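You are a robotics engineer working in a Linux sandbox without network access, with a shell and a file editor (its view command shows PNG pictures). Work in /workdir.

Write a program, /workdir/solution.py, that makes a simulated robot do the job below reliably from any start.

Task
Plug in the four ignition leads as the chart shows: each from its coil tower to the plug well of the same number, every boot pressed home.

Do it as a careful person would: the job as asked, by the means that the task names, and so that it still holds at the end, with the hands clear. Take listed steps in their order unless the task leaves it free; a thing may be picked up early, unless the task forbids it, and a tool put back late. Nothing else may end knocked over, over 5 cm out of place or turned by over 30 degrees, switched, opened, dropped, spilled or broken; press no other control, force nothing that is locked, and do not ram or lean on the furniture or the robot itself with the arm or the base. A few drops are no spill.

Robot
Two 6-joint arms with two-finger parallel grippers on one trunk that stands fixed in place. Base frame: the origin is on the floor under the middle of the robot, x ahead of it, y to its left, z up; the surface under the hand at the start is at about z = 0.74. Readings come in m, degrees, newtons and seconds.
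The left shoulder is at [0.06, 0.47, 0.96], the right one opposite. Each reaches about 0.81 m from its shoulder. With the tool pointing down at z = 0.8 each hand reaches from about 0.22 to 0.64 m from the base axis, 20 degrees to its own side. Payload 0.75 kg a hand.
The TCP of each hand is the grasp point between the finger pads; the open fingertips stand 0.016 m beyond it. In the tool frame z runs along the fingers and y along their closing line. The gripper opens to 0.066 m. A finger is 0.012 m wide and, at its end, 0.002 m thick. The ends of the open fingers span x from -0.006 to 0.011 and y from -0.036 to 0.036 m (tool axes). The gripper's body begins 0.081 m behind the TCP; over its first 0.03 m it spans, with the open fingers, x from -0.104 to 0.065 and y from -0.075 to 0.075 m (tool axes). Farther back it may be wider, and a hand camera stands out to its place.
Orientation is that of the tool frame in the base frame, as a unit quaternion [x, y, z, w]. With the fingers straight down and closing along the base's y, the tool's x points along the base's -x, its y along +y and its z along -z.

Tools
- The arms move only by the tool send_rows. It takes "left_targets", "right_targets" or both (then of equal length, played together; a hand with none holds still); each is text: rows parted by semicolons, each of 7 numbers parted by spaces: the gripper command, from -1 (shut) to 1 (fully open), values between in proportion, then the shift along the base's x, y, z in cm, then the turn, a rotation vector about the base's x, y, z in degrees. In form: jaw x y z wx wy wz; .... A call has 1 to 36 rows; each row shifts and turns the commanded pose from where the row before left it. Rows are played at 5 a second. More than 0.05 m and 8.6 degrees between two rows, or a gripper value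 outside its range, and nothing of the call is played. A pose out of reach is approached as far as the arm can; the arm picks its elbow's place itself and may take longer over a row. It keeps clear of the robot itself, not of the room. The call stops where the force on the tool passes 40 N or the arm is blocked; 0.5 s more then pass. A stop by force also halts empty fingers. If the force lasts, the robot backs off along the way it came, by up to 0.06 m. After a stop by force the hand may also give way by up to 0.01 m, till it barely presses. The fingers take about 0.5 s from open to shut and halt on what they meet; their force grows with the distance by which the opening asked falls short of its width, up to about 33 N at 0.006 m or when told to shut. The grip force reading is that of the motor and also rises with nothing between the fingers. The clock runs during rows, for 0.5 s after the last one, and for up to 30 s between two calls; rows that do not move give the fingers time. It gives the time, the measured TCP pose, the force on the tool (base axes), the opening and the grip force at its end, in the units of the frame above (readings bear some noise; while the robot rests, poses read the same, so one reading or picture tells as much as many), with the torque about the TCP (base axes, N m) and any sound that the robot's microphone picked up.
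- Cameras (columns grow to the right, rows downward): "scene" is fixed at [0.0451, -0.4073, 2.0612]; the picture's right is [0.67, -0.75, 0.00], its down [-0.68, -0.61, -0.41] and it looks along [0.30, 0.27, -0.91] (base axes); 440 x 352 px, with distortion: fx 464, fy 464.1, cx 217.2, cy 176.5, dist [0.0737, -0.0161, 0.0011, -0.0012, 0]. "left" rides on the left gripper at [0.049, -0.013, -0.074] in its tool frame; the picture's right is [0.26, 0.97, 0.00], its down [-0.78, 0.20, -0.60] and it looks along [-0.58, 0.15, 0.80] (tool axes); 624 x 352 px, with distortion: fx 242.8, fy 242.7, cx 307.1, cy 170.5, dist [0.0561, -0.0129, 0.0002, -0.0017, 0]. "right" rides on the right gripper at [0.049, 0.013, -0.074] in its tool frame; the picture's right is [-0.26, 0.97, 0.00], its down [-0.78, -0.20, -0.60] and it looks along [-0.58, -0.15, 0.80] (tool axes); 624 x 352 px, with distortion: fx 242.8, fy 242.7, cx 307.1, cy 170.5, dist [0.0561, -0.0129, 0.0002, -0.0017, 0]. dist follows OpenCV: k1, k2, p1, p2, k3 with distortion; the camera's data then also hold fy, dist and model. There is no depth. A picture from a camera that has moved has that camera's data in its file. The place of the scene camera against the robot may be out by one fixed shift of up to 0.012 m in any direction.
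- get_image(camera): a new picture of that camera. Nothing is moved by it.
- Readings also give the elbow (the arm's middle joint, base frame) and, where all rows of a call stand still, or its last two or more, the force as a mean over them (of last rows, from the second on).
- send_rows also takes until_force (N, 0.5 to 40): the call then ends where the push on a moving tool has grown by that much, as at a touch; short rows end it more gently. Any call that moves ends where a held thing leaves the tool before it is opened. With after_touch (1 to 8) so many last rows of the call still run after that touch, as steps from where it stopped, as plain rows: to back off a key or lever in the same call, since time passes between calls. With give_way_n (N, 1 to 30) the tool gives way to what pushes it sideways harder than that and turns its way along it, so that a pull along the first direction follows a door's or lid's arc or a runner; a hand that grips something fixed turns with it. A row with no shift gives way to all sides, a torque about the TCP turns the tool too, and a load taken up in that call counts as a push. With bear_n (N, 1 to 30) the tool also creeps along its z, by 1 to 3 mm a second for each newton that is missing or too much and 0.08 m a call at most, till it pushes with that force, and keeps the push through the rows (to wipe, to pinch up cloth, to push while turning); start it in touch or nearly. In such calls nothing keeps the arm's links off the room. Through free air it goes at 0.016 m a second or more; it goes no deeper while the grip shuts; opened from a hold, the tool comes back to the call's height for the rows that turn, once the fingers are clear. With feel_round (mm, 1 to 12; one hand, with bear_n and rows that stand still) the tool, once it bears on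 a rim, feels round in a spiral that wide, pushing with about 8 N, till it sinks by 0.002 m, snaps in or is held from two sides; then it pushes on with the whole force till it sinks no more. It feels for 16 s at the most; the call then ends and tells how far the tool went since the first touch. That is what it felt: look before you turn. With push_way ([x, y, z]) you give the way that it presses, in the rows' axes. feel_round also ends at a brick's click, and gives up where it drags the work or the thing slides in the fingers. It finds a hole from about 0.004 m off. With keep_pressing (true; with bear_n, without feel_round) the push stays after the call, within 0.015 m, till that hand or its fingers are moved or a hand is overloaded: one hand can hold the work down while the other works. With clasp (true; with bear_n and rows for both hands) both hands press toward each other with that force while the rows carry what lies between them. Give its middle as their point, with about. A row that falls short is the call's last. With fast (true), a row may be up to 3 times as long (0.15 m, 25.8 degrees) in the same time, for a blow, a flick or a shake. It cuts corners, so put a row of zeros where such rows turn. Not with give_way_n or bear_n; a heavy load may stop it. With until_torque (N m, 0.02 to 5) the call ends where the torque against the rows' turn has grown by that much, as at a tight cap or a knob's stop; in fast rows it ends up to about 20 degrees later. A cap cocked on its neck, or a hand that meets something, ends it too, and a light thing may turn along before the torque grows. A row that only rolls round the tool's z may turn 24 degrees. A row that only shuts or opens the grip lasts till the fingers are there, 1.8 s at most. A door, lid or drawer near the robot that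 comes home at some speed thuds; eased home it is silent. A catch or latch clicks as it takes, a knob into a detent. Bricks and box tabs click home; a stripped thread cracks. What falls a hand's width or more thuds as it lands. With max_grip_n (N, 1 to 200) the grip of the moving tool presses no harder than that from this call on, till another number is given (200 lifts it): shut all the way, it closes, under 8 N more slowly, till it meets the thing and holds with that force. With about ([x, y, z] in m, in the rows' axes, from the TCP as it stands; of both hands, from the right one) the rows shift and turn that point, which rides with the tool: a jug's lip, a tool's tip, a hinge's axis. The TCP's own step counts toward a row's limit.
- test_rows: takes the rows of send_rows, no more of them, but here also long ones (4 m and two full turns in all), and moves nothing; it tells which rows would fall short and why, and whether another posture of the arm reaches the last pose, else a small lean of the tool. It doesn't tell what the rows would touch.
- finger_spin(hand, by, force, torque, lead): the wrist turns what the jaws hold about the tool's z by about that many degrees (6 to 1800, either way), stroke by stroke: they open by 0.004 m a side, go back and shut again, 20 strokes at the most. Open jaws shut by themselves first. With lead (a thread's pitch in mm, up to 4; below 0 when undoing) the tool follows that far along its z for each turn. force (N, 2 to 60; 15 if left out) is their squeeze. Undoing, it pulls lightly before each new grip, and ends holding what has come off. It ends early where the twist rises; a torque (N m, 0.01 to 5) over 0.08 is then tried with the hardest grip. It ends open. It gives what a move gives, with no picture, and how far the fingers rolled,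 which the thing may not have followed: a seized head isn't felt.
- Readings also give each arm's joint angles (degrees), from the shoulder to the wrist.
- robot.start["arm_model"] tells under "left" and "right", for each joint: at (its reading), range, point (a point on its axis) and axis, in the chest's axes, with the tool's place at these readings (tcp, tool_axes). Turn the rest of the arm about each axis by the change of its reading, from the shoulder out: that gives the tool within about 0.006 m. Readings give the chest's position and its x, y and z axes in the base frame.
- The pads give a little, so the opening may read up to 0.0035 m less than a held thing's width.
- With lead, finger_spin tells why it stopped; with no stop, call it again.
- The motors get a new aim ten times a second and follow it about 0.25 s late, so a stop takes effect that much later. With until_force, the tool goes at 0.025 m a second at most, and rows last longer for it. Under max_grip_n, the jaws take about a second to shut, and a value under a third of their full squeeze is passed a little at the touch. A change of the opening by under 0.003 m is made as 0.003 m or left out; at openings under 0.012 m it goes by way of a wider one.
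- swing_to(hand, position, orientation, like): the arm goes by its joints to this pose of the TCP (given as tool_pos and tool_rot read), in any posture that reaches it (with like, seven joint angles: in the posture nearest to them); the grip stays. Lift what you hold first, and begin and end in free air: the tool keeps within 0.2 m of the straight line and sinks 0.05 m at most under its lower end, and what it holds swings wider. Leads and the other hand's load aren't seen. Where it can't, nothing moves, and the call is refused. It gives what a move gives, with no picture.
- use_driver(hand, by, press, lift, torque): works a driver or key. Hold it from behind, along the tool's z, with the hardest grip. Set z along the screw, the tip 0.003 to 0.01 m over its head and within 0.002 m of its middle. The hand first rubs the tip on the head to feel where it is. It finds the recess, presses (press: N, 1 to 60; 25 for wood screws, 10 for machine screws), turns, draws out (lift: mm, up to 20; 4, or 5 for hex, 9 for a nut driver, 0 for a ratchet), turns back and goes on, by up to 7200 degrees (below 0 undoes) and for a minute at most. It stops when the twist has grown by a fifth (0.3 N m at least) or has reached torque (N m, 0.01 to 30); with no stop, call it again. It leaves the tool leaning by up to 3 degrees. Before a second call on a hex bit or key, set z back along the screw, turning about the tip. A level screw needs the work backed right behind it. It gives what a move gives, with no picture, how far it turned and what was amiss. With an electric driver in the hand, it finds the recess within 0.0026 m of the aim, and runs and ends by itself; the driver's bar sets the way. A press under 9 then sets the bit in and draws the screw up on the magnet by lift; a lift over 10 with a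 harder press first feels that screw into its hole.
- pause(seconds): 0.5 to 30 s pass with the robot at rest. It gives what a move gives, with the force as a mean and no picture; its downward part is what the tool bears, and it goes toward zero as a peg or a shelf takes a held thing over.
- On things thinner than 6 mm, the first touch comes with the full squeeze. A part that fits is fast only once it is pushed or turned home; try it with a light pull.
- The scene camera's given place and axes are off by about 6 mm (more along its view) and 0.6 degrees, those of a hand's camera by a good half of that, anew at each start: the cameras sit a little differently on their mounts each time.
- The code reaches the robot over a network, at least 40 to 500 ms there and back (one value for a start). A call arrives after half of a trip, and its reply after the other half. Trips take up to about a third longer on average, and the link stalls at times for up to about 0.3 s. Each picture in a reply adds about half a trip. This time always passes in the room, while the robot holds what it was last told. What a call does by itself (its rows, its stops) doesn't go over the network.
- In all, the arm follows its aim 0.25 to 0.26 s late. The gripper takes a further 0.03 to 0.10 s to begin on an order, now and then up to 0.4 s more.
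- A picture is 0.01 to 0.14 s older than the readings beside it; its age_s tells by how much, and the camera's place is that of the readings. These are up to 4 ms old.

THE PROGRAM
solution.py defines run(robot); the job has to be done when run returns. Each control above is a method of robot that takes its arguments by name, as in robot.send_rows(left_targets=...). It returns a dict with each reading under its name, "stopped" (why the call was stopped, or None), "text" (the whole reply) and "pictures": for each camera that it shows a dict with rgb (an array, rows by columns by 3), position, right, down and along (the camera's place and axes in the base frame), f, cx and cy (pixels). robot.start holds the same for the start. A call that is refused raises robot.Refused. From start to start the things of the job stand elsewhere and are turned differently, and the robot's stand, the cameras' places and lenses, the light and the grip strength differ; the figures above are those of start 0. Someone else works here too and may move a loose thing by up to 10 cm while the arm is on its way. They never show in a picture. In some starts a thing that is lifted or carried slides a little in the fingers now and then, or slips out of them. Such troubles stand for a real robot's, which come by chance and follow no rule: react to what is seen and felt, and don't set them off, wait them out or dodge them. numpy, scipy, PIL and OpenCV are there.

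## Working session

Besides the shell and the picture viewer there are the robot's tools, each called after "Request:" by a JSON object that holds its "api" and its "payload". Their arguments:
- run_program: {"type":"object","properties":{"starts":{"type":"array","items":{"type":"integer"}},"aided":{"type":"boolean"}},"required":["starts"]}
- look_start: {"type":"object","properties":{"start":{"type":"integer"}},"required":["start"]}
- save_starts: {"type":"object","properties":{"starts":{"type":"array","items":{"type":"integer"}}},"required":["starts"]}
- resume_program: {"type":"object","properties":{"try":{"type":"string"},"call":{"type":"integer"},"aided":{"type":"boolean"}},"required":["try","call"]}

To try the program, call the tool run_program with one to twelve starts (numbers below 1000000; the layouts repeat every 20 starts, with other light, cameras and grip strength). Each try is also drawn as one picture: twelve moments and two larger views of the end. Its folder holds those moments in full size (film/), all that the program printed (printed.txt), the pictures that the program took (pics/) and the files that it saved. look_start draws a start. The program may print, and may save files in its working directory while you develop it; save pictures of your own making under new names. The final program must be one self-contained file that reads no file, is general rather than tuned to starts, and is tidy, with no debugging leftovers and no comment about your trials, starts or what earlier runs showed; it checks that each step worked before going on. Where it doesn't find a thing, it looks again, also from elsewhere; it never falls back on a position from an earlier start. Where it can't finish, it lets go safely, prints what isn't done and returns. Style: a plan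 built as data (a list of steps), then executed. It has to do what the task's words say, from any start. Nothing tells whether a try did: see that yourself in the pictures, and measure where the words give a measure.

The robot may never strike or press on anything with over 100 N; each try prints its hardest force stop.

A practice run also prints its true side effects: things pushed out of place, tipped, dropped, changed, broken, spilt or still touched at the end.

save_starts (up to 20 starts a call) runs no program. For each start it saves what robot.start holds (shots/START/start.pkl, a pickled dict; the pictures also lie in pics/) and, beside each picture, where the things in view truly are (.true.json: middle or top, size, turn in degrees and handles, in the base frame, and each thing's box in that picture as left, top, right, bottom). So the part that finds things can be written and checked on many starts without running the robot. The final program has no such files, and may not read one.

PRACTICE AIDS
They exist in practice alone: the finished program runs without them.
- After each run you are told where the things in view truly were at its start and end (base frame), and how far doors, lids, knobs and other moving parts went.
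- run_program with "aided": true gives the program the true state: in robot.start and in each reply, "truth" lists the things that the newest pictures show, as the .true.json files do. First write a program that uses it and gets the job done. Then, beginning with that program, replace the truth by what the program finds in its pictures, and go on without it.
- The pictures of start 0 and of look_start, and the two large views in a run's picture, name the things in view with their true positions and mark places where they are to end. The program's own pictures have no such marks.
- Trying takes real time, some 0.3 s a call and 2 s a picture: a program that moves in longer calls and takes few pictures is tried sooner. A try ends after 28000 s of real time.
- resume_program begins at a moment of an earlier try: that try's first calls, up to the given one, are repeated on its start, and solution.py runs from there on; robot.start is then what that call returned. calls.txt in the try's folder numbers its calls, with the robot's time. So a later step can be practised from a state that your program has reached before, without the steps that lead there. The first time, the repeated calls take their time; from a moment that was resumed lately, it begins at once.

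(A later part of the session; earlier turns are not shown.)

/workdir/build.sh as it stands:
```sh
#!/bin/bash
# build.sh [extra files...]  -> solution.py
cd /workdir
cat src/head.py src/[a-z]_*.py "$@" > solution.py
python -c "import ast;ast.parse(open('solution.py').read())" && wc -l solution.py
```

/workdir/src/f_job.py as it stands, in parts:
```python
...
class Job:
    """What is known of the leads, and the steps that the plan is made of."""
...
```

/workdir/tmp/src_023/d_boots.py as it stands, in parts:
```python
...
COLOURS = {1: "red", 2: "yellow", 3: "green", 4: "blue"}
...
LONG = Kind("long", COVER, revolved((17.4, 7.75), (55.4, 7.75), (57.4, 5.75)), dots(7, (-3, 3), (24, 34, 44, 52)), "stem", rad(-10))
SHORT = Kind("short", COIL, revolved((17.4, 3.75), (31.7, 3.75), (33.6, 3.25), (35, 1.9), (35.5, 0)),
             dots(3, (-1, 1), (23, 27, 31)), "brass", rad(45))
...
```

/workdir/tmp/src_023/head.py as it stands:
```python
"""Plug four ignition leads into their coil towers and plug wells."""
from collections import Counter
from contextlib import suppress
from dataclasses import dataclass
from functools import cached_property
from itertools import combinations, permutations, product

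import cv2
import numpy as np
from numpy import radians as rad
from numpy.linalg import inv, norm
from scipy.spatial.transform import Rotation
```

View /workdir/tmp/p.png

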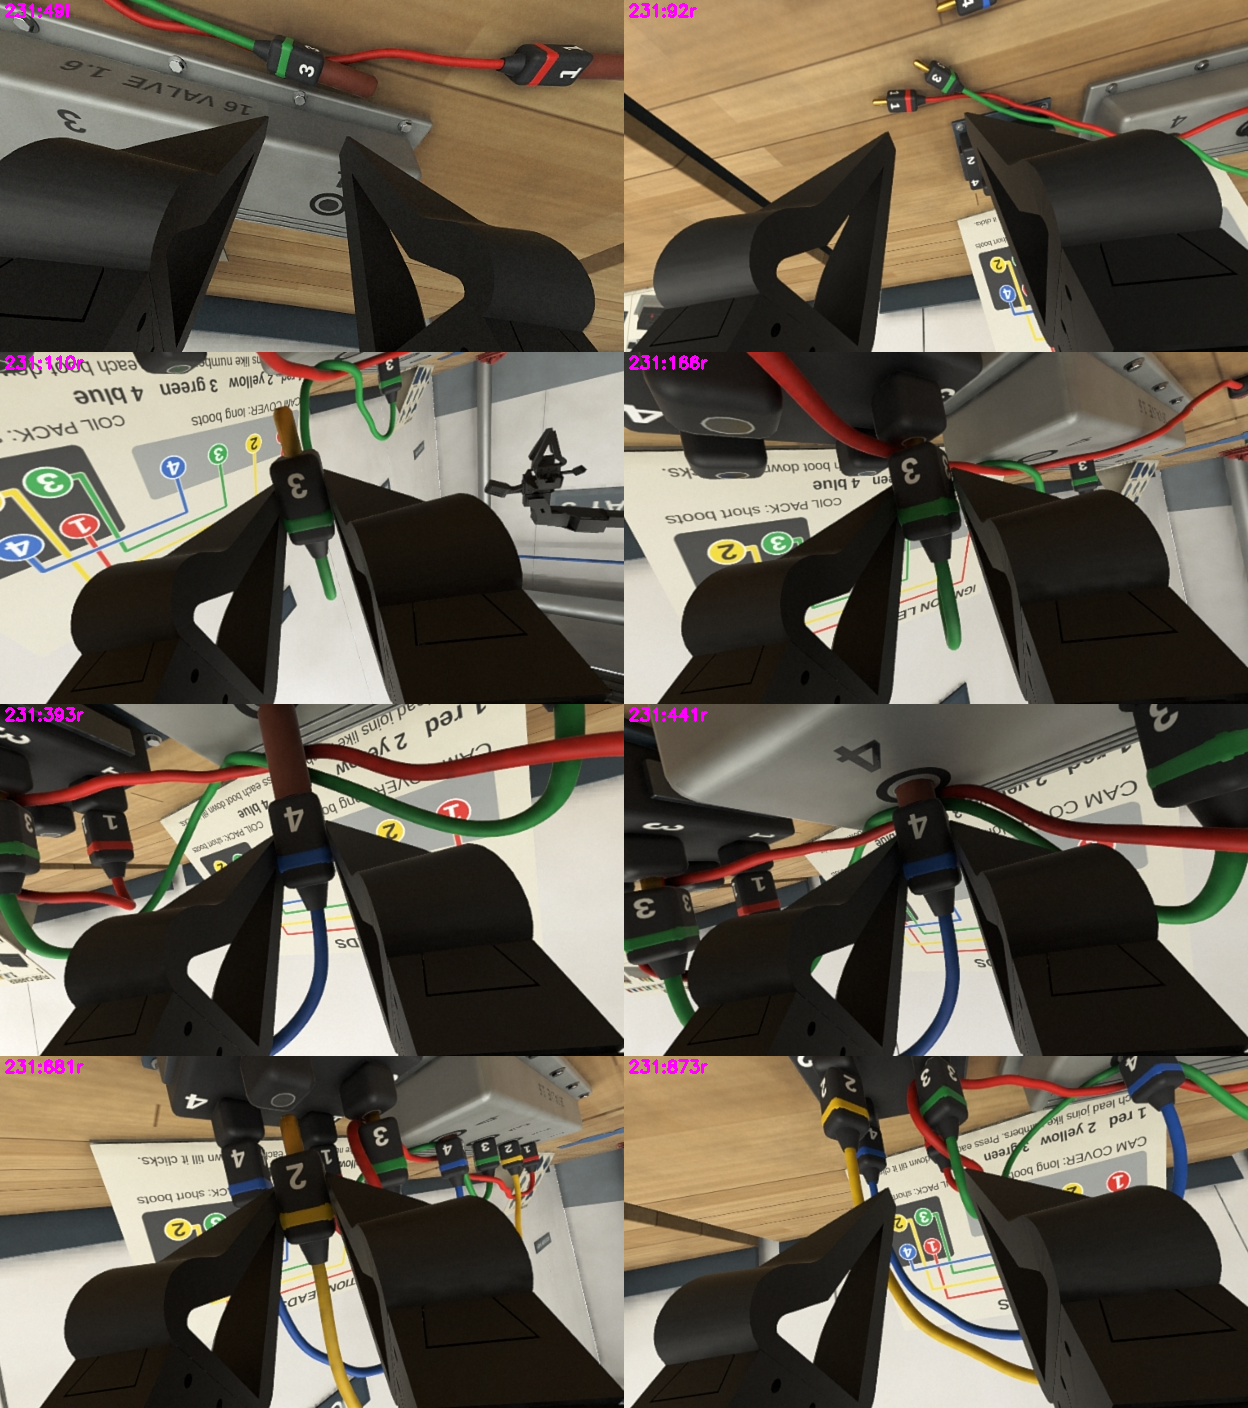

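```bash
cd /workdir && cp -r src tmp/src_026 && cat > dev/order11.py <<'E'

def plan(order):
    plugs = [(Job.plug, n, k) for n, k in ((3, SHORT), (1, SHORT), (3, LONG), (1, LONG), (4, LONG), (4, SHORT), (2, LONG), (2, SHORT))]
    checks = [(Job.check, number, kind) for kind in (LONG, SHORT) for number in COLOURS]
    return plugs + checks
ATTEMPTS = 3
E
./build.sh dev/rec.py dev/order11.py; cat dev/scans.py
```

```text
1404 solution.py
from core import *
def scans(run,start):
    log=LOG(run,start);ns=set();n=0
    for kind,k,r in log:
        if r and 'n' in r:n=r['n']
        if kind=='dev' and k['what']=='scan' and k['ok']: ns.add(n)
    out=[]
    for h,v,tag,tr,sv in replay(run,start):
        if v.n in ns: out.append(v)
        if v.n>=max(ns):break
    return out,sv
def cached(run,start):
    f=f'/workdir/tmp/scan_{run}_{start}.pkl'
    if not os.path.exists(f):
        vs,sv=scans(run,start);pickle.dump(([{k:x for k,x in v.__dict__.items() if k not in('last','rings','colours','features')} for v in vs],sv.table),open(f,'wb'))
    ds,table=pickle.load(open(f,'rb'));vs=[]
    for d in ds: v=View.__new__(View);v.__dict__.update(d);vs.append(v)
    return vs,table
if __name__=='__main__':
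    rows=[]
    for s in (1,5,10,11,17,12,13,15):
        vs,table=cached(18,s)
        X,Y=np.meshgrid(np.arange(.51,.22,-.0016),np.arange(.51,-.51,-.0016),indexing='ij');P=np.stack([X,Y,X*0+table+.004],-1)
        best=np.zeros(X.shape);im=np.zeros(X.shape+(3,))
        for v in vs:
            u=v.project(P);w=v.shows(u)/norm(P-v.camera[:3,3],axis=-1);m=w>best;im[m]=v.sample(v.rgb,u)[m];best[m]=w[m]
        im=im.astype(np.uint8);cv2.putText(im,f'{s} ({len(vs)})',(2,14),0,.55,(255,0,255),2);rows.append(im)
    cv2.imwrite('../tmp/p.png',np.vstack([np.hstack(rows[i:i+2]) for i in range(0,8,2)])[:,:,::-1])
```

Request:
{"api": "run_program", "payload": {"starts": [111,231,351]}}

```text
start 111: the program ran to its end; ended at 556 s after 419 calls; force stops 0; side effects: none; picture: runs/027_start111/film.png
truly, at the start (base frame, m): red ignition lead middle [0.417, -0.078, 0.745]; red long boot middle [0.384, 0.258, 0.75], turned -82.0 degrees; red short boot middle [0.423, -0.406, 0.75], turned -78.0 degrees; yellow ignition lead middle [0.263, -0.159, 0.744]; yellow long boot middle [0.263, 0.162, 0.75], turned -86.0 degrees; yellow short boot middle [0.264, -0.468, 0.75], turned -137.0 degrees; green ignition lead middle [0.417, -0.141, 0.747]; green long boot middle [0.427, 0.098, 0.757], turned 4.0 degrees; green short boot middle [0.37, -0.363, 0.751], turned -118.0 degrees; blue ignition lead middle [0.312, -0.111, 0.745]; blue long boot middle [0.303, 0.115, 0.75], turned -91.0 degrees; blue short boot middle [0.319, -0.325, 0.75], turned 86.0 degrees; lead chart middle [0.754, -0.18, 0.873], turned -79.0 degrees
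truly, at the end (base frame, m): red ignition lead middle [0.52, -0.065, 0.962]; red long boot middle [0.515, 0.135, 0.805], turned -100.0 degrees; red short boot middle [0.539, -0.275, 0.821], turned -79.0 degrees; yellow ignition lead middle [0.512, -0.15, 0.952]; yellow long boot middle [0.515, 0.047, 0.805], turned -9.0 degrees; yellow short boot middle [0.491, -0.333, 0.821], turned 136.0 degrees; green ignition lead middle [0.529, -0.154, 0.926]; green long boot middle [0.515, -0.041, 0.805], turned -1.0 degrees; green short boot middle [0.491, -0.275, 0.821], turned -130.0 degrees; blue ignition lead middle [0.533, -0.232, 0.927]; blue long boot middle [0.515, -0.129, 0.805], turned -11.0 degrees; blue short boot middle [0.539, -0.333, 0.821], turned 135.0 degrees

start 231: the program ran to its end; ended at 559 s after 421 calls; force stops 0; side effects: none; picture: runs/027_start231/film.png
truly, at the start (base frame, m): red ignition lead middle [0.417, -0.078, 0.745]; red long boot middle [0.384, 0.258, 0.75], turned -82.0 degrees; red short boot middle [0.424, -0.406, 0.75], turned -78.0 degrees; yellow ignition lead middle [0.263, -0.158, 0.744]; yellow long boot middle [0.263, 0.163, 0.75], turned -86.0 degrees; yellow short boot middle [0.264, -0.468, 0.75], turned -137.0 degrees; green ignition lead middle [0.417, -0.141, 0.747]; green long boot middle [0.427, 0.098, 0.757], turned 4.0 degrees; green short boot middle [0.37, -0.363, 0.751], turned -118.0 degrees; blue ignition lead middle [0.312, -0.111, 0.745]; blue long boot middle [0.303, 0.115, 0.75], turned -91.0 degrees; blue short boot middle [0.32, -0.325, 0.75], turned 86.0 degrees
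truly, at the end (base frame, m): red ignition lead middle [0.522, -0.065, 0.962]; red long boot middle [0.515, 0.135, 0.805], turned -100.0 degrees; red short boot middle [0.539, -0.275, 0.821], turned -85.0 degrees; yellow ignition lead middle [0.513, -0.15, 0.952]; yellow long boot middle [0.515, 0.047, 0.805], turned -10.0 degrees; yellow short boot middle [0.491, -0.332, 0.821], turned 136.0 degrees; green ignition lead middle [0.526, -0.153, 0.927]; green long boot middle [0.515, -0.041, 0.805], turned -6.0 degrees; green short boot middle [0.491, -0.275, 0.821], turned -125.0 degrees; blue ignition lead middle [0.534, -0.231, 0.927]; blue long boot middle [0.515, -0.129, 0.805], turned -10.0 degrees; blue short boot middle [0.539, -0.332, 0.821], turned 136.0 degrees

start 351: the program ran to its end; ended at 596 s after 433 calls; force stops 0; side effects: none; picture: runs/027_start351/film.png
truly, at the start (base frame, m): red ignition lead middle [0.417, -0.078, 0.745]; red long boot middle [0.384, 0.258, 0.75], turned -82.0 degrees; red short boot middle [0.423, -0.406, 0.75], turned -78.0 degrees; yellow ignition lead middle [0.263, -0.159, 0.744]; yellow long boot middle [0.263, 0.162, 0.75], turned -86.0 degrees; yellow short boot middle [0.264, -0.468, 0.75], turned -137.0 degrees; green ignition lead middle [0.417, -0.141, 0.747]; green long boot middle [0.427, 0.098, 0.757], turned 4.0 degrees; green short boot middle [0.37, -0.363, 0.751], turned -118.0 degrees; blue ignition lead middle [0.312, -0.111, 0.745]; blue long boot middle [0.303, 0.115, 0.75], turned -91.0 degrees; blue short boot middle [0.319, -0.325, 0.75], turned 86.0 degrees
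truly, at the end (base frame, m): red ignition lead middle [0.565, -0.048, 0.943]; red long boot middle [0.515, 0.135, 0.805], turned 80.0 degrees; red short boot middle [0.539, -0.275, 0.821], turned -84.0 degrees; yellow ignition lead middle [0.513, -0.15, 0.952]; yellow long boot middle [0.515, 0.047, 0.805], turned -10.0 degrees; yellow short boot middle [0.491, -0.333, 0.821], turned 135.0 degrees; green ignition lead middle [0.523, -0.156, 0.929]; green long boot middle [0.515, -0.041, 0.805], turned -95.0 degrees; green short boot middle [0.491, -0.275, 0.821], turned -130.0 degrees; blue ignition lead middle [0.533, -0.232, 0.927]; blue long boot middle [0.515, -0.129, 0.805], turned -11.0 degrees; blue short boot middle [0.539, -0.333, 0.821], turned 135.0 degrees
Trouble: the left arm fell short: out of reach.
```

```bash
cd /workdir && ls && cat build.sh && wc -l src/* && cat src/f_job.py
```

```text
build.sh
dev
pics
runs
shots
solution.py
src
start0
tmp
#!/bin/bash
# build.sh [extra files...]  -> solution.py
cd /workdir
cat src/head.py src/[a-z]_*.py "$@" > solution.py
python -c "import ast;ast.parse(open('solution.py').read())" && wc -l solution.py
  122 src/a_geometry.py
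  119 src/b_pictures.py
  219 src/c_survey.py
  215 src/d_boots.py
  153 src/e_motion.py
  518 src/f_job.py
   13 src/head.py
 1359 total

# ---------------------------------------------------------------- grips and room

GRIP_POINT = np.array([0.0025, 0, 0.0075])  # where a held boot's middle sits in the tool
GRIP_ANGLES = rad([52, 46, 60, 68, 76])  # between the fingers and a held boot, the handiest first
OPEN = 0.034
SEATED = 0.019  # height of a seated boot's middle over its socket
ENTERED = 0.0042  # a tip that is this far down is past the socket's rim
GRIPPER = np.vstack(  # points on the open fingers, the body, and the two blocks that stand out from it
    [list(product([-0.002 - 0.035 * t, 0.007 + 0.03 * t], np.linspace(-1, 1, 5) * (OPEN / 2 + 0.002 + 0.056 * t),
                  [0.016 - 0.097 * t])) for t in np.linspace(0, 1, 7)]
    + [list(product([-0.04, 0, 0.04], np.linspace(-0.075, 0.075, 5), [-0.081, -0.11, -0.14]))]
    + [list(product([-0.104, -0.07, 0.065], [-0.03, 0, 0.03], [-0.081, -0.11]))])


def held_at(angle, point=GRIP_POINT):
    """The frame in the tool of a boot that is held at an angle to the fingers."""
    return pose(point, turn([0, angle, 0]))


def grasp_pose(frame, angle, roll=0.0):
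    """The tool pose that takes a boot by its sides, rolled about the boot from straight above."""
    axis = frame[:3, 2] * [1, 1, 0] + UP * min(frame[2, 2], 0)
    return rolled(frame_along(frame[:3, 3], unit(axis + [1e-4, 0, 0])), roll) @ inv(held_at(angle))


def way_out(tool):
    """The steepest way up that keeps a boot between the open fingers and in the camera's view."""
    slant = np.clip(np.arctan2(tool[2, 0], -tool[2, 2]), rad(10), rad(60))
    return tool[:3, :3] @ [np.sin(slant), 0, -np.cos(slant)]


def backed_off(tool, distance):
    return shifted(tool, distance * way_out(tool))


def upright(held, heading, middle):
    """The tool pose that holds a boot tip down with its middle at a place."""
    down = -held[:3, 2]
    ahead = unit(UP - down * down[2])
    axes = turn(UP * heading) @ np.array([ahead, np.cross(down, ahead), down])
    return pose(middle - axes @ held[:3, 3], axes)


def box_distance(points, middle, half_size):
    """The least distance of points from an upright box; below zero inside it."""
    beyond = abs(points - middle) - half_size
    return (norm(np.maximum(beyond, 0), axis=1) + np.minimum(beyond.max(1), 0)).min()


# ---------------------------------------------------------------- the job

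PARKING = {"left": tool_pose([0.33, 0.44, 1.02], 0, 0), "right": tool_pose([0.33, -0.47, 1.02], 0, 0)}
TRAVEL_HEIGHT = 0.22  # over the table, clear of plugged boots and their cables
ATTEMPTS = 6
HANDY_ORDER = (1, 3, 4, 2)  # no plugged boot stands in the way of a later one
LEAD_ROWS = (-0.1, -0.19, -0.28)  # the strip of table before the cover
SIGHTS = {  # the close looks that calibrate a hand: fixture, sockets, and the view's distance, heading and lean
    "left": [(COVER, (1, 2), 0.2, -70, 25), (COVER, (1, 2), 0.17, 25, 10), (COVER, (2,), 0.15, 0, 45),
             (COVER, (2, 3), 0.22, -30, 0)],
    "right": [(COVER, (4,), 0.16, 0, 35), (COIL, (1, 2), 0.16, -40, 10), (COIL, (1, 2), 0.16, 70, 30)],
}
FEELING = [0 * UP] * 2 + list(0.0016 * circle(5)) + list(0.003 * circle(8))  # where a tip is tried, round its aim


class Job:
    """What is known of the leads, and the steps that the plan is made of."""

    def __init__(self, robot):
        self.survey = Survey(robot.start)
        self.hands = {name: Hand(robot, name, self.survey) for name in PARKING}
        self.boots = {(n, kind): Boot(n, colour, kind) for n, colour in COLOURS.items() for kind in (LONG, SHORT)}
        self.crossed = Counter()  # (upper lead, lower lead): how often that was seen
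        self.tried = Counter()  # (boot, hand, angle): how often that grip was chosen
        self.checked = set()  # the boots looked at since any boot was last handled
        for (number, kind), boot in self.boots.items():
            boot.partner = self.boots[number, SHORT if kind is LONG else LONG]

    def socket(self, boot):
        return self.survey.socket(boot.kind.fixture, boot.number)

    # -- getting about

    def raised(self, tool, height=TRAVEL_HEIGHT):
        return shifted(tool, UP * max(self.survey.table + height - tool[2, 3], 0))

    def withdrawn(self, tool, height=TRAVEL_HEIGHT):
        """A raised pose, drawn back from under the cables that arch over the fixtures."""
        beyond = 0 if tool[2, 3] > self.survey.table + height else tool[0, 3] - self.survey.frame(COVER)[0, 3] + 0.07
        return shifted(self.raised(tool, height), [-max(beyond, 0), 0, 0])

    def travel(self, hand, tool):
        hand.move(self.withdrawn(hand.pose), self.raised(tool), tool, stride=0.04)

    def park(self, name):
        hand = self.hands[name]
        if not hand.parked:
            hand.opening = OPEN
            self.travel(hand, PARKING[name])
            hand.parked = True

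    def use(self, name):
        """A hand that is free to work, with the other one out of its way."""
        self.park("left" if name == "right" else "right")
        self.hands[name].opening = OPEN
        return self.hands[name]

    def off_cables(self, tool):
        """Whether the fingers are before or above the cables that arch over the fixtures."""
        return tool[0, 3] < self.survey.frame(COVER)[0, 3] - 0.05 or tool[2, 3] > self.survey.table + 0.24

    def room(self, tool, boot):
        """How well the gripper keeps off the table, the fixtures and the other plugged boots; 1 is enough."""
        points = place(tool, GRIPPER)
        rooms = [1, (points[:, 2].min() - self.survey.table + 0.004) / 0.003]
        for fixture in (COVER, COIL):
            rooms.append(box_distance(points, self.survey.frame(fixture)[:3, 3] - UP / 10, [*fixture.half_size, 0.1]) / 0.006)
        for other in self.boots.values():
            if other.entered and other is not boot:
                rooms.append(box_distance(points, other.frame[:3, 3], [0.011, 0.011, 0.036]) / 0.012)
        return min(rooms)

    # -- finding things

    def view_of(self, name, target, distance, heading, lean, allowed=lambda tool: True):
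        """A picture of a place from about this heading and lean (degrees), if the hand gets there."""
        tool = next(filter(allowed, self.hands[name].viewpoints(target, distance, heading, lean)), None)
        if tool is None:
            return None
        hand = self.use(name)
        try:
            self.travel(hand, tool)
        except Trouble:
            return None
        return hand.look()

    def locate(self, name, fixture, distance, heading):
        """Look round the place where a fixture should be till its sockets show."""
        middle = self.survey.frame(fixture)[:3, 3]
        for lean, x, y in product((20, 5), (0, -0.08, 0.08), (0, -0.08, 0.08)):
            self.view_of(name, middle + [x, y, 0], distance, heading, lean)
            if {name, fixture} <= self.survey.found:
                return
        raise DeadEnd(f"the {fixture.name} is nowhere to be seen")

    def calibrate(self, name):
        """Learn a hand's errors from close looks at the sockets."""
        useful = 0
        for fixture, numbers, *stance in SIGHTS[name] * 2:
            view = self.view_of(name, np.mean([self.survey.socket(fixture, n) for n in numbers], 0), *stance)
            useful += bool(view and view.rings)
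            dev("sight", None, rings=view and len(view.rings))
            if useful == len(SIGHTS[name]):
                return
        if useful < 2:
            raise Trouble(f"the sockets do not show clearly to the {name} hand")

    def places(self, rows):
        """Places on the table along the fixtures, in rows that lie so far behind the cover."""
        x, y, _ = self.survey.frame(COVER)[:3, 3]
        return [np.array([x + dx, y + dy, self.survey.table]) for dy in (-0.38, -0.1, 0.18) for dx in rows]

    def look_down(self, spot, heading, distance=0.29):
        """A picture of a place from above. The loose boots in it are noted."""
        view = self.view_of("left" if spot[1] > 0 else "right", spot, distance, heading, 10, self.off_cables)
        for boot in self.boots.values():
            if view and not boot.entered:
                frame, score = search_boot(view, boot, self.survey.table, [0], [0])
                boot.frame = frame if score > 0.4 else boot.frame
        return view

    def scan(self):
        """Look over the leads to see which lies across which."""
        for view in filter(None, (self.look_down(spot, 0) for spot in self.places(LEAD_ROWS))):
            dev("scan", None, ok=True)
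            self.crossed.update((upper, lower) for upper, lower, where in crossings(view, self.survey.table + 0.005)
                                if where[0] < self.survey.frame(COVER)[0, 3])

    def lead_order(self):
        """The leads from the top of the pile down. Tower 1 cannot be reached once 3 and 4 are both taken."""
        def cost(order):
            return sum(max(self.crossed[later, first] - 1, 0) + 0.2 * (HANDY_ORDER.index(first) > HANDY_ORDER.index(later))
                       for first, later in combinations(order, 2))

        dev("order", None, crossed=str(dict(self.crossed)))
        return min((order for order in permutations(HANDY_ORDER) if {3, 4} & set(order[order.index(1):])), key=cost)

    def lookouts(self, boot):
        """Places on the table to look at for a boot, each with a heading, the likeliest first."""
        near, far = self.places(LEAD_ROWS), self.places((0, 0.1))
        if boot.frame is not None:
            last = np.r_[boot.frame[:2, 3], self.survey.table]
            yield from ((last, heading) for heading in (0, -50, 50))
        near.sort(key=lambda spot: norm(spot - self.socket(boot)))
        yield from ((spot, 0) for spot in near + far)
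        yield from product(near + far, (-55, 55))

    def find(self, boot):
        """Look over the table till a loose boot shows, and make sure of it from near by."""
        for spot, heading in self.lookouts(boot):
            view = self.look_down(spot, heading)
            frame, score = self.search(view, boot) if view else (None, 0)
            dev("find", boot, score=score, spot=spot, frame=frame)
            if score > 0.1:
                towards = np.degrees(np.arctan2(*(frame - view.camera)[1::-1, 3]))
                view = self.look_down(frame[:3, 3], np.clip(towards, -70, 70), 0.18)
                if view and self.measure(view, boot):
                    return
        raise DeadEnd(f"the {boot} is nowhere to be seen")

    def search(self, view, boot):
        """The likeliest frame of a boot on the table or on a fixture, and its likeness."""
        found = [search_boot(view, boot, self.survey.table)]
        for fixture in (COVER, COIL):
            top = self.survey.frame(fixture)[:3, 3]
            frame, score = search_boot(view, boot, top[2], (-0.02, 0))
            if score and box_distance(frame[None, :3, 3], top, [*fixture.half_size, 0.1]) < 0.015:
                found.append((frame, 0.9 * score))
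        return max(found, key=lambda item: item[1])

    def measure(self, view, boot):
        """Fit the frame of a loose boot to a picture. Gives whether it shows clearly."""
        def resting(frame):
            return [(frame[2, 3] - boot.kind.height(frame) - self.survey.table) / 0.0015]

        frame, score = self.search(view, boot)
        if score < 0.15:
            dev("unseen", boot, score=score)
            return False
        frame, quality = fit_boot(view, boot, frame, frame, np.r_[[0.008] * 3, rad([15, 15])], hints=resting)
        dev("measure", boot, score=score, quality=quality, frame=frame, rest=resting(frame)[0] * 1.5, roll=np.degrees(fit_boot.last[0][5]))
        if quality > 0.45:
            boot.frame = frame
        return quality > 0.45

    def measure_held(self, hand, boot, held):
        """The frame in the tool of a held boot, from a picture and from where it was."""
        if not hand.holding:
            raise Trouble(f"the {boot} is not in the fingers")
        view = hand.look()
        expected = view.tool @ frame_along(held[:3, 3], held[:3, 2], -UP)
        frame, score = search_near(view, boot, expected, np.r_[0.002, 0.0005, 0.004, rad([2, 7, 0])])
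        frame, quality = fit_boot(view, boot, frame, expected, np.r_[0.003, 0.0005, 0.005, rad([2, 10])], view.opening + 0.001)
        held = inv(view.tool) @ frame
        dev("held", boot, score=score, quality=quality, held=held, roll=np.degrees(fit_boot.last[0][5]), squash=fit_boot.last[0][6], rings=len(view.rings))
        if quality < 0.5 or (abs(place(inv(held), GRIP_POINT)) > [0.008, 0.008, 0.009]).any():
            raise Trouble(f"the {boot} is not held as it should be")
        return held

    def inspect(self, view, boot):
        """Take from a picture how a boot stands in its socket. Gives whether it shows there."""
        heights = np.arange(-0.003, boot.kind.tip[2] - SEATED, 0.001)
        seat = self.socket(boot) + UP * SEATED
        scores = likeness(view, boot, seat + np.outer(heights, UP), np.outer(heights * 0 - 1, UP))
        if scores.max() < 0.2:
            dev("nogap", boot, score=scores.max())
            return False
        start = pose(seat + UP * heights[scores.argmax()], TOOL_DOWN)
        frame, quality = fit_boot(view, boot, start, start, np.r_[0.0006, 0.0006, 0.003, rad([1.5, 1.5])])
        dev("gap", boot, score=scores.max(), quality=quality, gap=frame[2, 3] - seat[2])
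        if quality < (0.35 if boot.seated else 0.5):
            return False
        boot.frame, boot.seated = frame, frame[2, 3] - seat[2] < (0.003 if boot.seated else 0)
        return True

    # -- choosing how to hold a boot

    def plug_merit(self, hand, boot, held, heading):
        """How well a hand can plug a held boot in from a heading; 1 is the best, below 0 is doubtful."""
        low, high = (upright(held, heading, self.socket(boot) + UP * height) for height in (SEATED, 0.08))
        ease = min(hand.ease(low), hand.ease(high)) / rad(15)
        return min(ease, self.room(low, boot)) - 0.1 * abs(heading - boot.kind.heading)

    def plug_heading(self, hand, boot, held):
        """The heading from which a hand best plugs a boot in, and its merit."""
        return max((self.plug_merit(hand, boot, held, heading), heading) for heading in rad(range(-100, 111, 5)))[::-1]

    def grasp_roll(self, hand, boot, angle):
        """The roll about a loose boot at which a hand best takes it, and how good that is."""
        def merit(roll):
            tool = grasp_pose(boot.frame, angle, roll)
            ease = min(hand.ease(tool), hand.ease(backed_off(tool, 0.03))) / rad(12)
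            on_corners = 2 * np.prod(tool[:3, 1] @ boot.frame[:3, :2])
            return min(ease, self.room(tool, boot)) - 0.6 * abs(roll) * norm(boot.frame[:2, 2]) - 0.5 * on_corners**4

        return max(((merit(roll), roll) for roll in rad(range(-165, 181, 15))))[::-1]

    def choose_grasp(self, boot):
        """The hand, the grip's angle and the roll with which a boot is best picked up and plugged in."""
        options = []
        for hand, angle in product(self.hands.values(), GRIP_ANGLES):
            roll, merit = self.grasp_roll(hand, boot, angle)
            merit = min(merit, self.plug_heading(hand, boot, held_at(angle))[1])
            merit -= 0.7 * abs(angle - GRIP_ANGLES[0]) + 0.2 * self.tried[boot, hand.name, angle]
            options.append((merit, hand.name, angle, roll))
        merit, name, angle, roll = max(options)
        if merit < -2:
            raise DeadEnd(f"no hand can take the {boot} where it lies")
        self.tried[boot, name, angle] += 1
        dev("grasp", boot, hand=name, angle=np.degrees(angle), roll=np.degrees(roll), merit=merit)
        return self.use(name), angle, roll

    # -- handling a boot

    def approach(self, boot):
        """Bring the better hand close over a loose boot. Gives the hand and the grip's angle and roll."""
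        for _ in range(3):
            hand, angle, roll = self.choose_grasp(boot)
            planned = boot.frame
            self.travel(hand, backed_off(grasp_pose(planned, angle, roll), 0.09))
            if not self.measure(hand.look(), boot):
                break
            hand.move(backed_off(grasp_pose(boot.frame, angle, roll), 0.042), stride=0.02)
            if not self.measure(hand.look(), boot):
                break
            if norm((boot.frame - planned)[:3, 3]) < 0.015 and boot.frame[:3, 2] @ planned[:3, 2] > 0.97:
                return hand, angle, roll
        raise Trouble(f"the {boot} is not where it was")

    def pick_up(self, hand, boot, angle, roll):
        """Take a loose boot from close over it and lift it. Gives its frame in the tool."""
        tool, middle = grasp_pose(boot.frame, angle, roll), boot.frame[:3, 3]
        out = way_out(tool)
        hand.correct(backed_off(tool, 0.032))
        hand.glide(GRIP_POINT, middle + 0.02 * out, 0.0015)
        hand.opening = 0.006 + np.ptp(place(inv(tool) @ boot.frame, BODY)[:, 1])
        for _ in range(7):
            miss = middle - place(hand.pose, GRIP_POINT)
            if miss @ out > -0.001 or hand.force[2] > 8:
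                break
            hand.step(GRIP_POINT, 0.7 * (miss - out * (miss @ out)) + out * max(miss @ out, -0.006))
        hand.grip(0)
        hand.taken_at = hand.pose
        dev("gripped", boot, miss=miss, width=hand.reading("gripper_width"), force=hand.force)
        if not hand.holding:
            raise Trouble(f"the fingers missed the {boot}")
        held = held_at(angle, place(inv(hand.pose), middle) * [1, 0, 1])
        hand.move(shifted(hand.pose, UP * 0.07), stride=0.02)
        return self.measure_held(hand, boot, held)

    def carry(self, hand, boot, held):
        """Bring a held boot over its socket, tip down. Gives its frame in the tool."""
        heading, merit = self.plug_heading(hand, boot, held)
        dev("carry", boot, heading=np.degrees(heading), merit=merit)
        over = self.socket(boot) + boot.kind.tip
        hover = upright(held, heading, over + UP * 0.028)
        lifted, before = self.withdrawn(hand.pose, 0.15), shifted(hover, UP * 0.03 - 0.05 * level(heading))
        hand.move(lifted, hand.halfway(lifted, before), before, hover, stride=0.025)
        held = self.measure_held(hand, boot, held)
        hand.correct(upright(held, heading, over + UP * 0.018))
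        return held

    def insert(self, hand, boot, held):
        """Lower a held boot into its socket and press it home. If it lands on the rim, try beside that."""
        for offset in FEELING:
            hand.glide(place(held, boot.kind.tip), self.socket(boot) + offset + UP * 0.008, 0.002)
            held = self.measure_held(hand, boot, held)
            tip, mouth = place(held, boot.kind.tip), self.socket(boot) + offset
            hand.glide(tip, mouth + UP * 0.001, 0.0008)
            self.press(hand, boot, tip, mouth)
            if boot.entered and not boot.seated:
                self.press(hand, boot, tip, mouth)
            if boot.entered:
                boot.frame = hand.pose @ held
                self.survey.filled.add((boot.kind.fixture, boot.number))
                return
            hand.step(tip, UP * 0.012)
        raise Trouble(f"the {boot} did not find its socket")

    def press(self, hand, boot, tip, mouth):
        """Press a held boot straight down: lightly till its tip is in the socket's mouth, then till it snaps."""
        sag, sunk, hand.snapped = hand.sag, 0.003, False
        for _ in range(45):
            miss, force = mouth - place(hand.pose, tip), hand.force
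            boot.entered = miss[2] > ENTERED
            dev("press", boot, miss=miss, force=force, snapped=hand.snapped)
            if hand.snapped or force[2] > 15 and not boot.entered:
                break
            if norm(force) > 35:
                with suppress(Trouble):
                    hand.push(tip, -12 * UP, 0)
                dev("shove", boot, miss=mouth - place(hand.pose, tip), force=hand.force, snapped=hand.snapped)
                break
            if sunk > 0.0015 and force[2] < 6:
                hand.step(tip, np.r_[0.7 * miss[:2], -0.005 if boot.entered else -0.003])
            else:
                sideways = 0.4 * force[:2] + (0 if boot.entered else 1000 * miss[:2])
                hand.push(tip, np.r_[sideways, -2.5 * (sunk < 0.002)], sunk)
            sunk = (mouth - place(hand.pose, tip) - miss)[2]
        with suppress(Trouble):
            hand.play(hand.line(hand.aim, hand.joints + sag))  # a wedged tip may slide in as the push eases
        boot.seated = hand.snapped
        boot.entered = boot.seated or mouth[2] - place(hand.pose, tip)[2] > ENTERED

    def let_go(self, hand):
        hand.grip(OPEN)
        tool = hand.pose
        hand.move(shifted(tool, -0.05 * tool[:3, 2] + UP * 0.01), stride=0.015)

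    def put_down(self, hand, tool):
        """Lower a held boot gently to where the tool has this pose."""
        hand.move(self.raised(hand.pose, 0.16), self.raised(tool, 0.16), shifted(tool, UP * 0.03))
        hand.move(shifted(tool, UP * 0.008), stride=0.008)

    def recover(self, boot):
        """Free the hands after trouble; a held boot goes back to where it lay."""
        for hand in self.hands.values():
            if hand.holding and not boot.entered:
                with suppress(Trouble):
                    self.put_down(hand, hand.taken_at)
            if not hand.parked:
                with suppress(Trouble):
                    self.let_go(hand)

    def fetch_and_insert(self, boot):
        self.find(boot)
        hand, angle, roll = self.approach(boot)
        held = self.pick_up(hand, boot, angle, roll)
        self.insert(hand, boot, self.carry(hand, boot, held))
        return hand

    def press_again(self, boot):
        """Take a boot that stands too high in its socket and press it home."""
        options = [(*self.plug_heading(hand, boot, held_at(angle))[::-1], hand.name, angle)
                   for hand, angle in product(self.hands.values(), GRIP_ANGLES[:2])]
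        _, heading, name, angle = max(options)
        hand, middle = self.use(name), boot.frame[:3, 3]
        tool = upright(held_at(angle), heading, middle)
        self.travel(hand, shifted(tool, -0.06 * tool[:3, 2]))
        hand.correct(shifted(tool, -0.035 * tool[:3, 2]))
        for back in (0.025, 0.012, 0, 0):
            hand.step(GRIP_POINT, middle - back * tool[:3, 2] - place(hand.pose, GRIP_POINT))
        hand.grip(0)
        held = self.measure_held(hand, boot, inv(hand.pose) @ boot.frame)
        self.press(hand, boot, place(held, boot.kind.tip), self.socket(boot))
        return hand

    def look_at_socket(self, boot):
        """Look from several sides whether a boot is in its socket, and how deep."""
        name, boot.entered = "left" if self.socket(boot)[1] > 0.03 else "right", True
        for heading in (20, -20, 55, -55):
            view = self.view_of(name, self.socket(boot) + UP * 0.025, 0.16, heading, 40)
            if view and self.inspect(view, boot):
                return
        boot.entered = boot.seated = False
        self.survey.filled.discard((boot.kind.fixture, boot.number))

    def attempt(self, boot):
        """Try once to get a boot home. Gives whether it was seen there."""
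        if boot.entered:
            self.look_at_socket(boot)
        if not boot.seated:
            self.checked.clear()
            hand = self.press_again(boot) if boot.entered else self.fetch_and_insert(boot)
            self.let_go(hand)
            if not self.inspect(hand.look(), boot):
                return False
            dev("done", boot, seated=boot.seated)
        return boot.seated

    def plug(self, number, kind):
        """Get one boot home in its socket."""
        boot = self.boots[number, kind]
        for _ in range(ATTEMPTS):
            try:
                if self.attempt(boot):
                    return
            except Trouble as trouble:
                print(f"Trouble: {trouble}.")
                dev("TROUBLE", boot, why=str(trouble)[:110])
                self.recover(boot)
                dev("done", boot, seated=boot.seated)
                if isinstance(trouble, DeadEnd):
                    return

    def check(self, number, kind):
        """Look whether a boot is still home, and plug it again if not."""
        boot = self.boots[number, kind]
        if boot not in self.checked:
            boot.entered = True
            self.plug(number, kind)
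            self.checked.add(boot)


PREPARATION = [
    (Job.locate, "left", COVER, 0.34, -10),
    (Job.calibrate, "left"),
    (Job.locate, "right", COIL, 0.26, 15),
    (Job.calibrate, "right"),
    (Job.scan,),
]


def plan(order):
    """Each lead in turn, its long boot first; then a look at every boot, and another if one had to be redone."""
    plugs = [(Job.plug, number, kind) for number in order for kind in (LONG, SHORT)]
    checks = [(Job.check, number, kind) for kind in (LONG, SHORT) for number in COLOURS]
    return plugs + checks + checks


def execute(job, steps):
    for step, *arguments in steps:
        step(job, *arguments)


def run(robot):
    job = Job(robot)
    try:
        execute(job, PREPARATION)
        execute(job, plan(job.lead_order()))
    except Trouble as trouble:
        print(f"Giving up: {trouble}.")
    for name in job.hands:
        with suppress(Trouble):
            job.park(name)
    missing = [str(boot) for boot in job.boots.values() if not boot.seated]
    if missing:
        print(f"Not done: {', '.join(missing)} not pressed home.")
```

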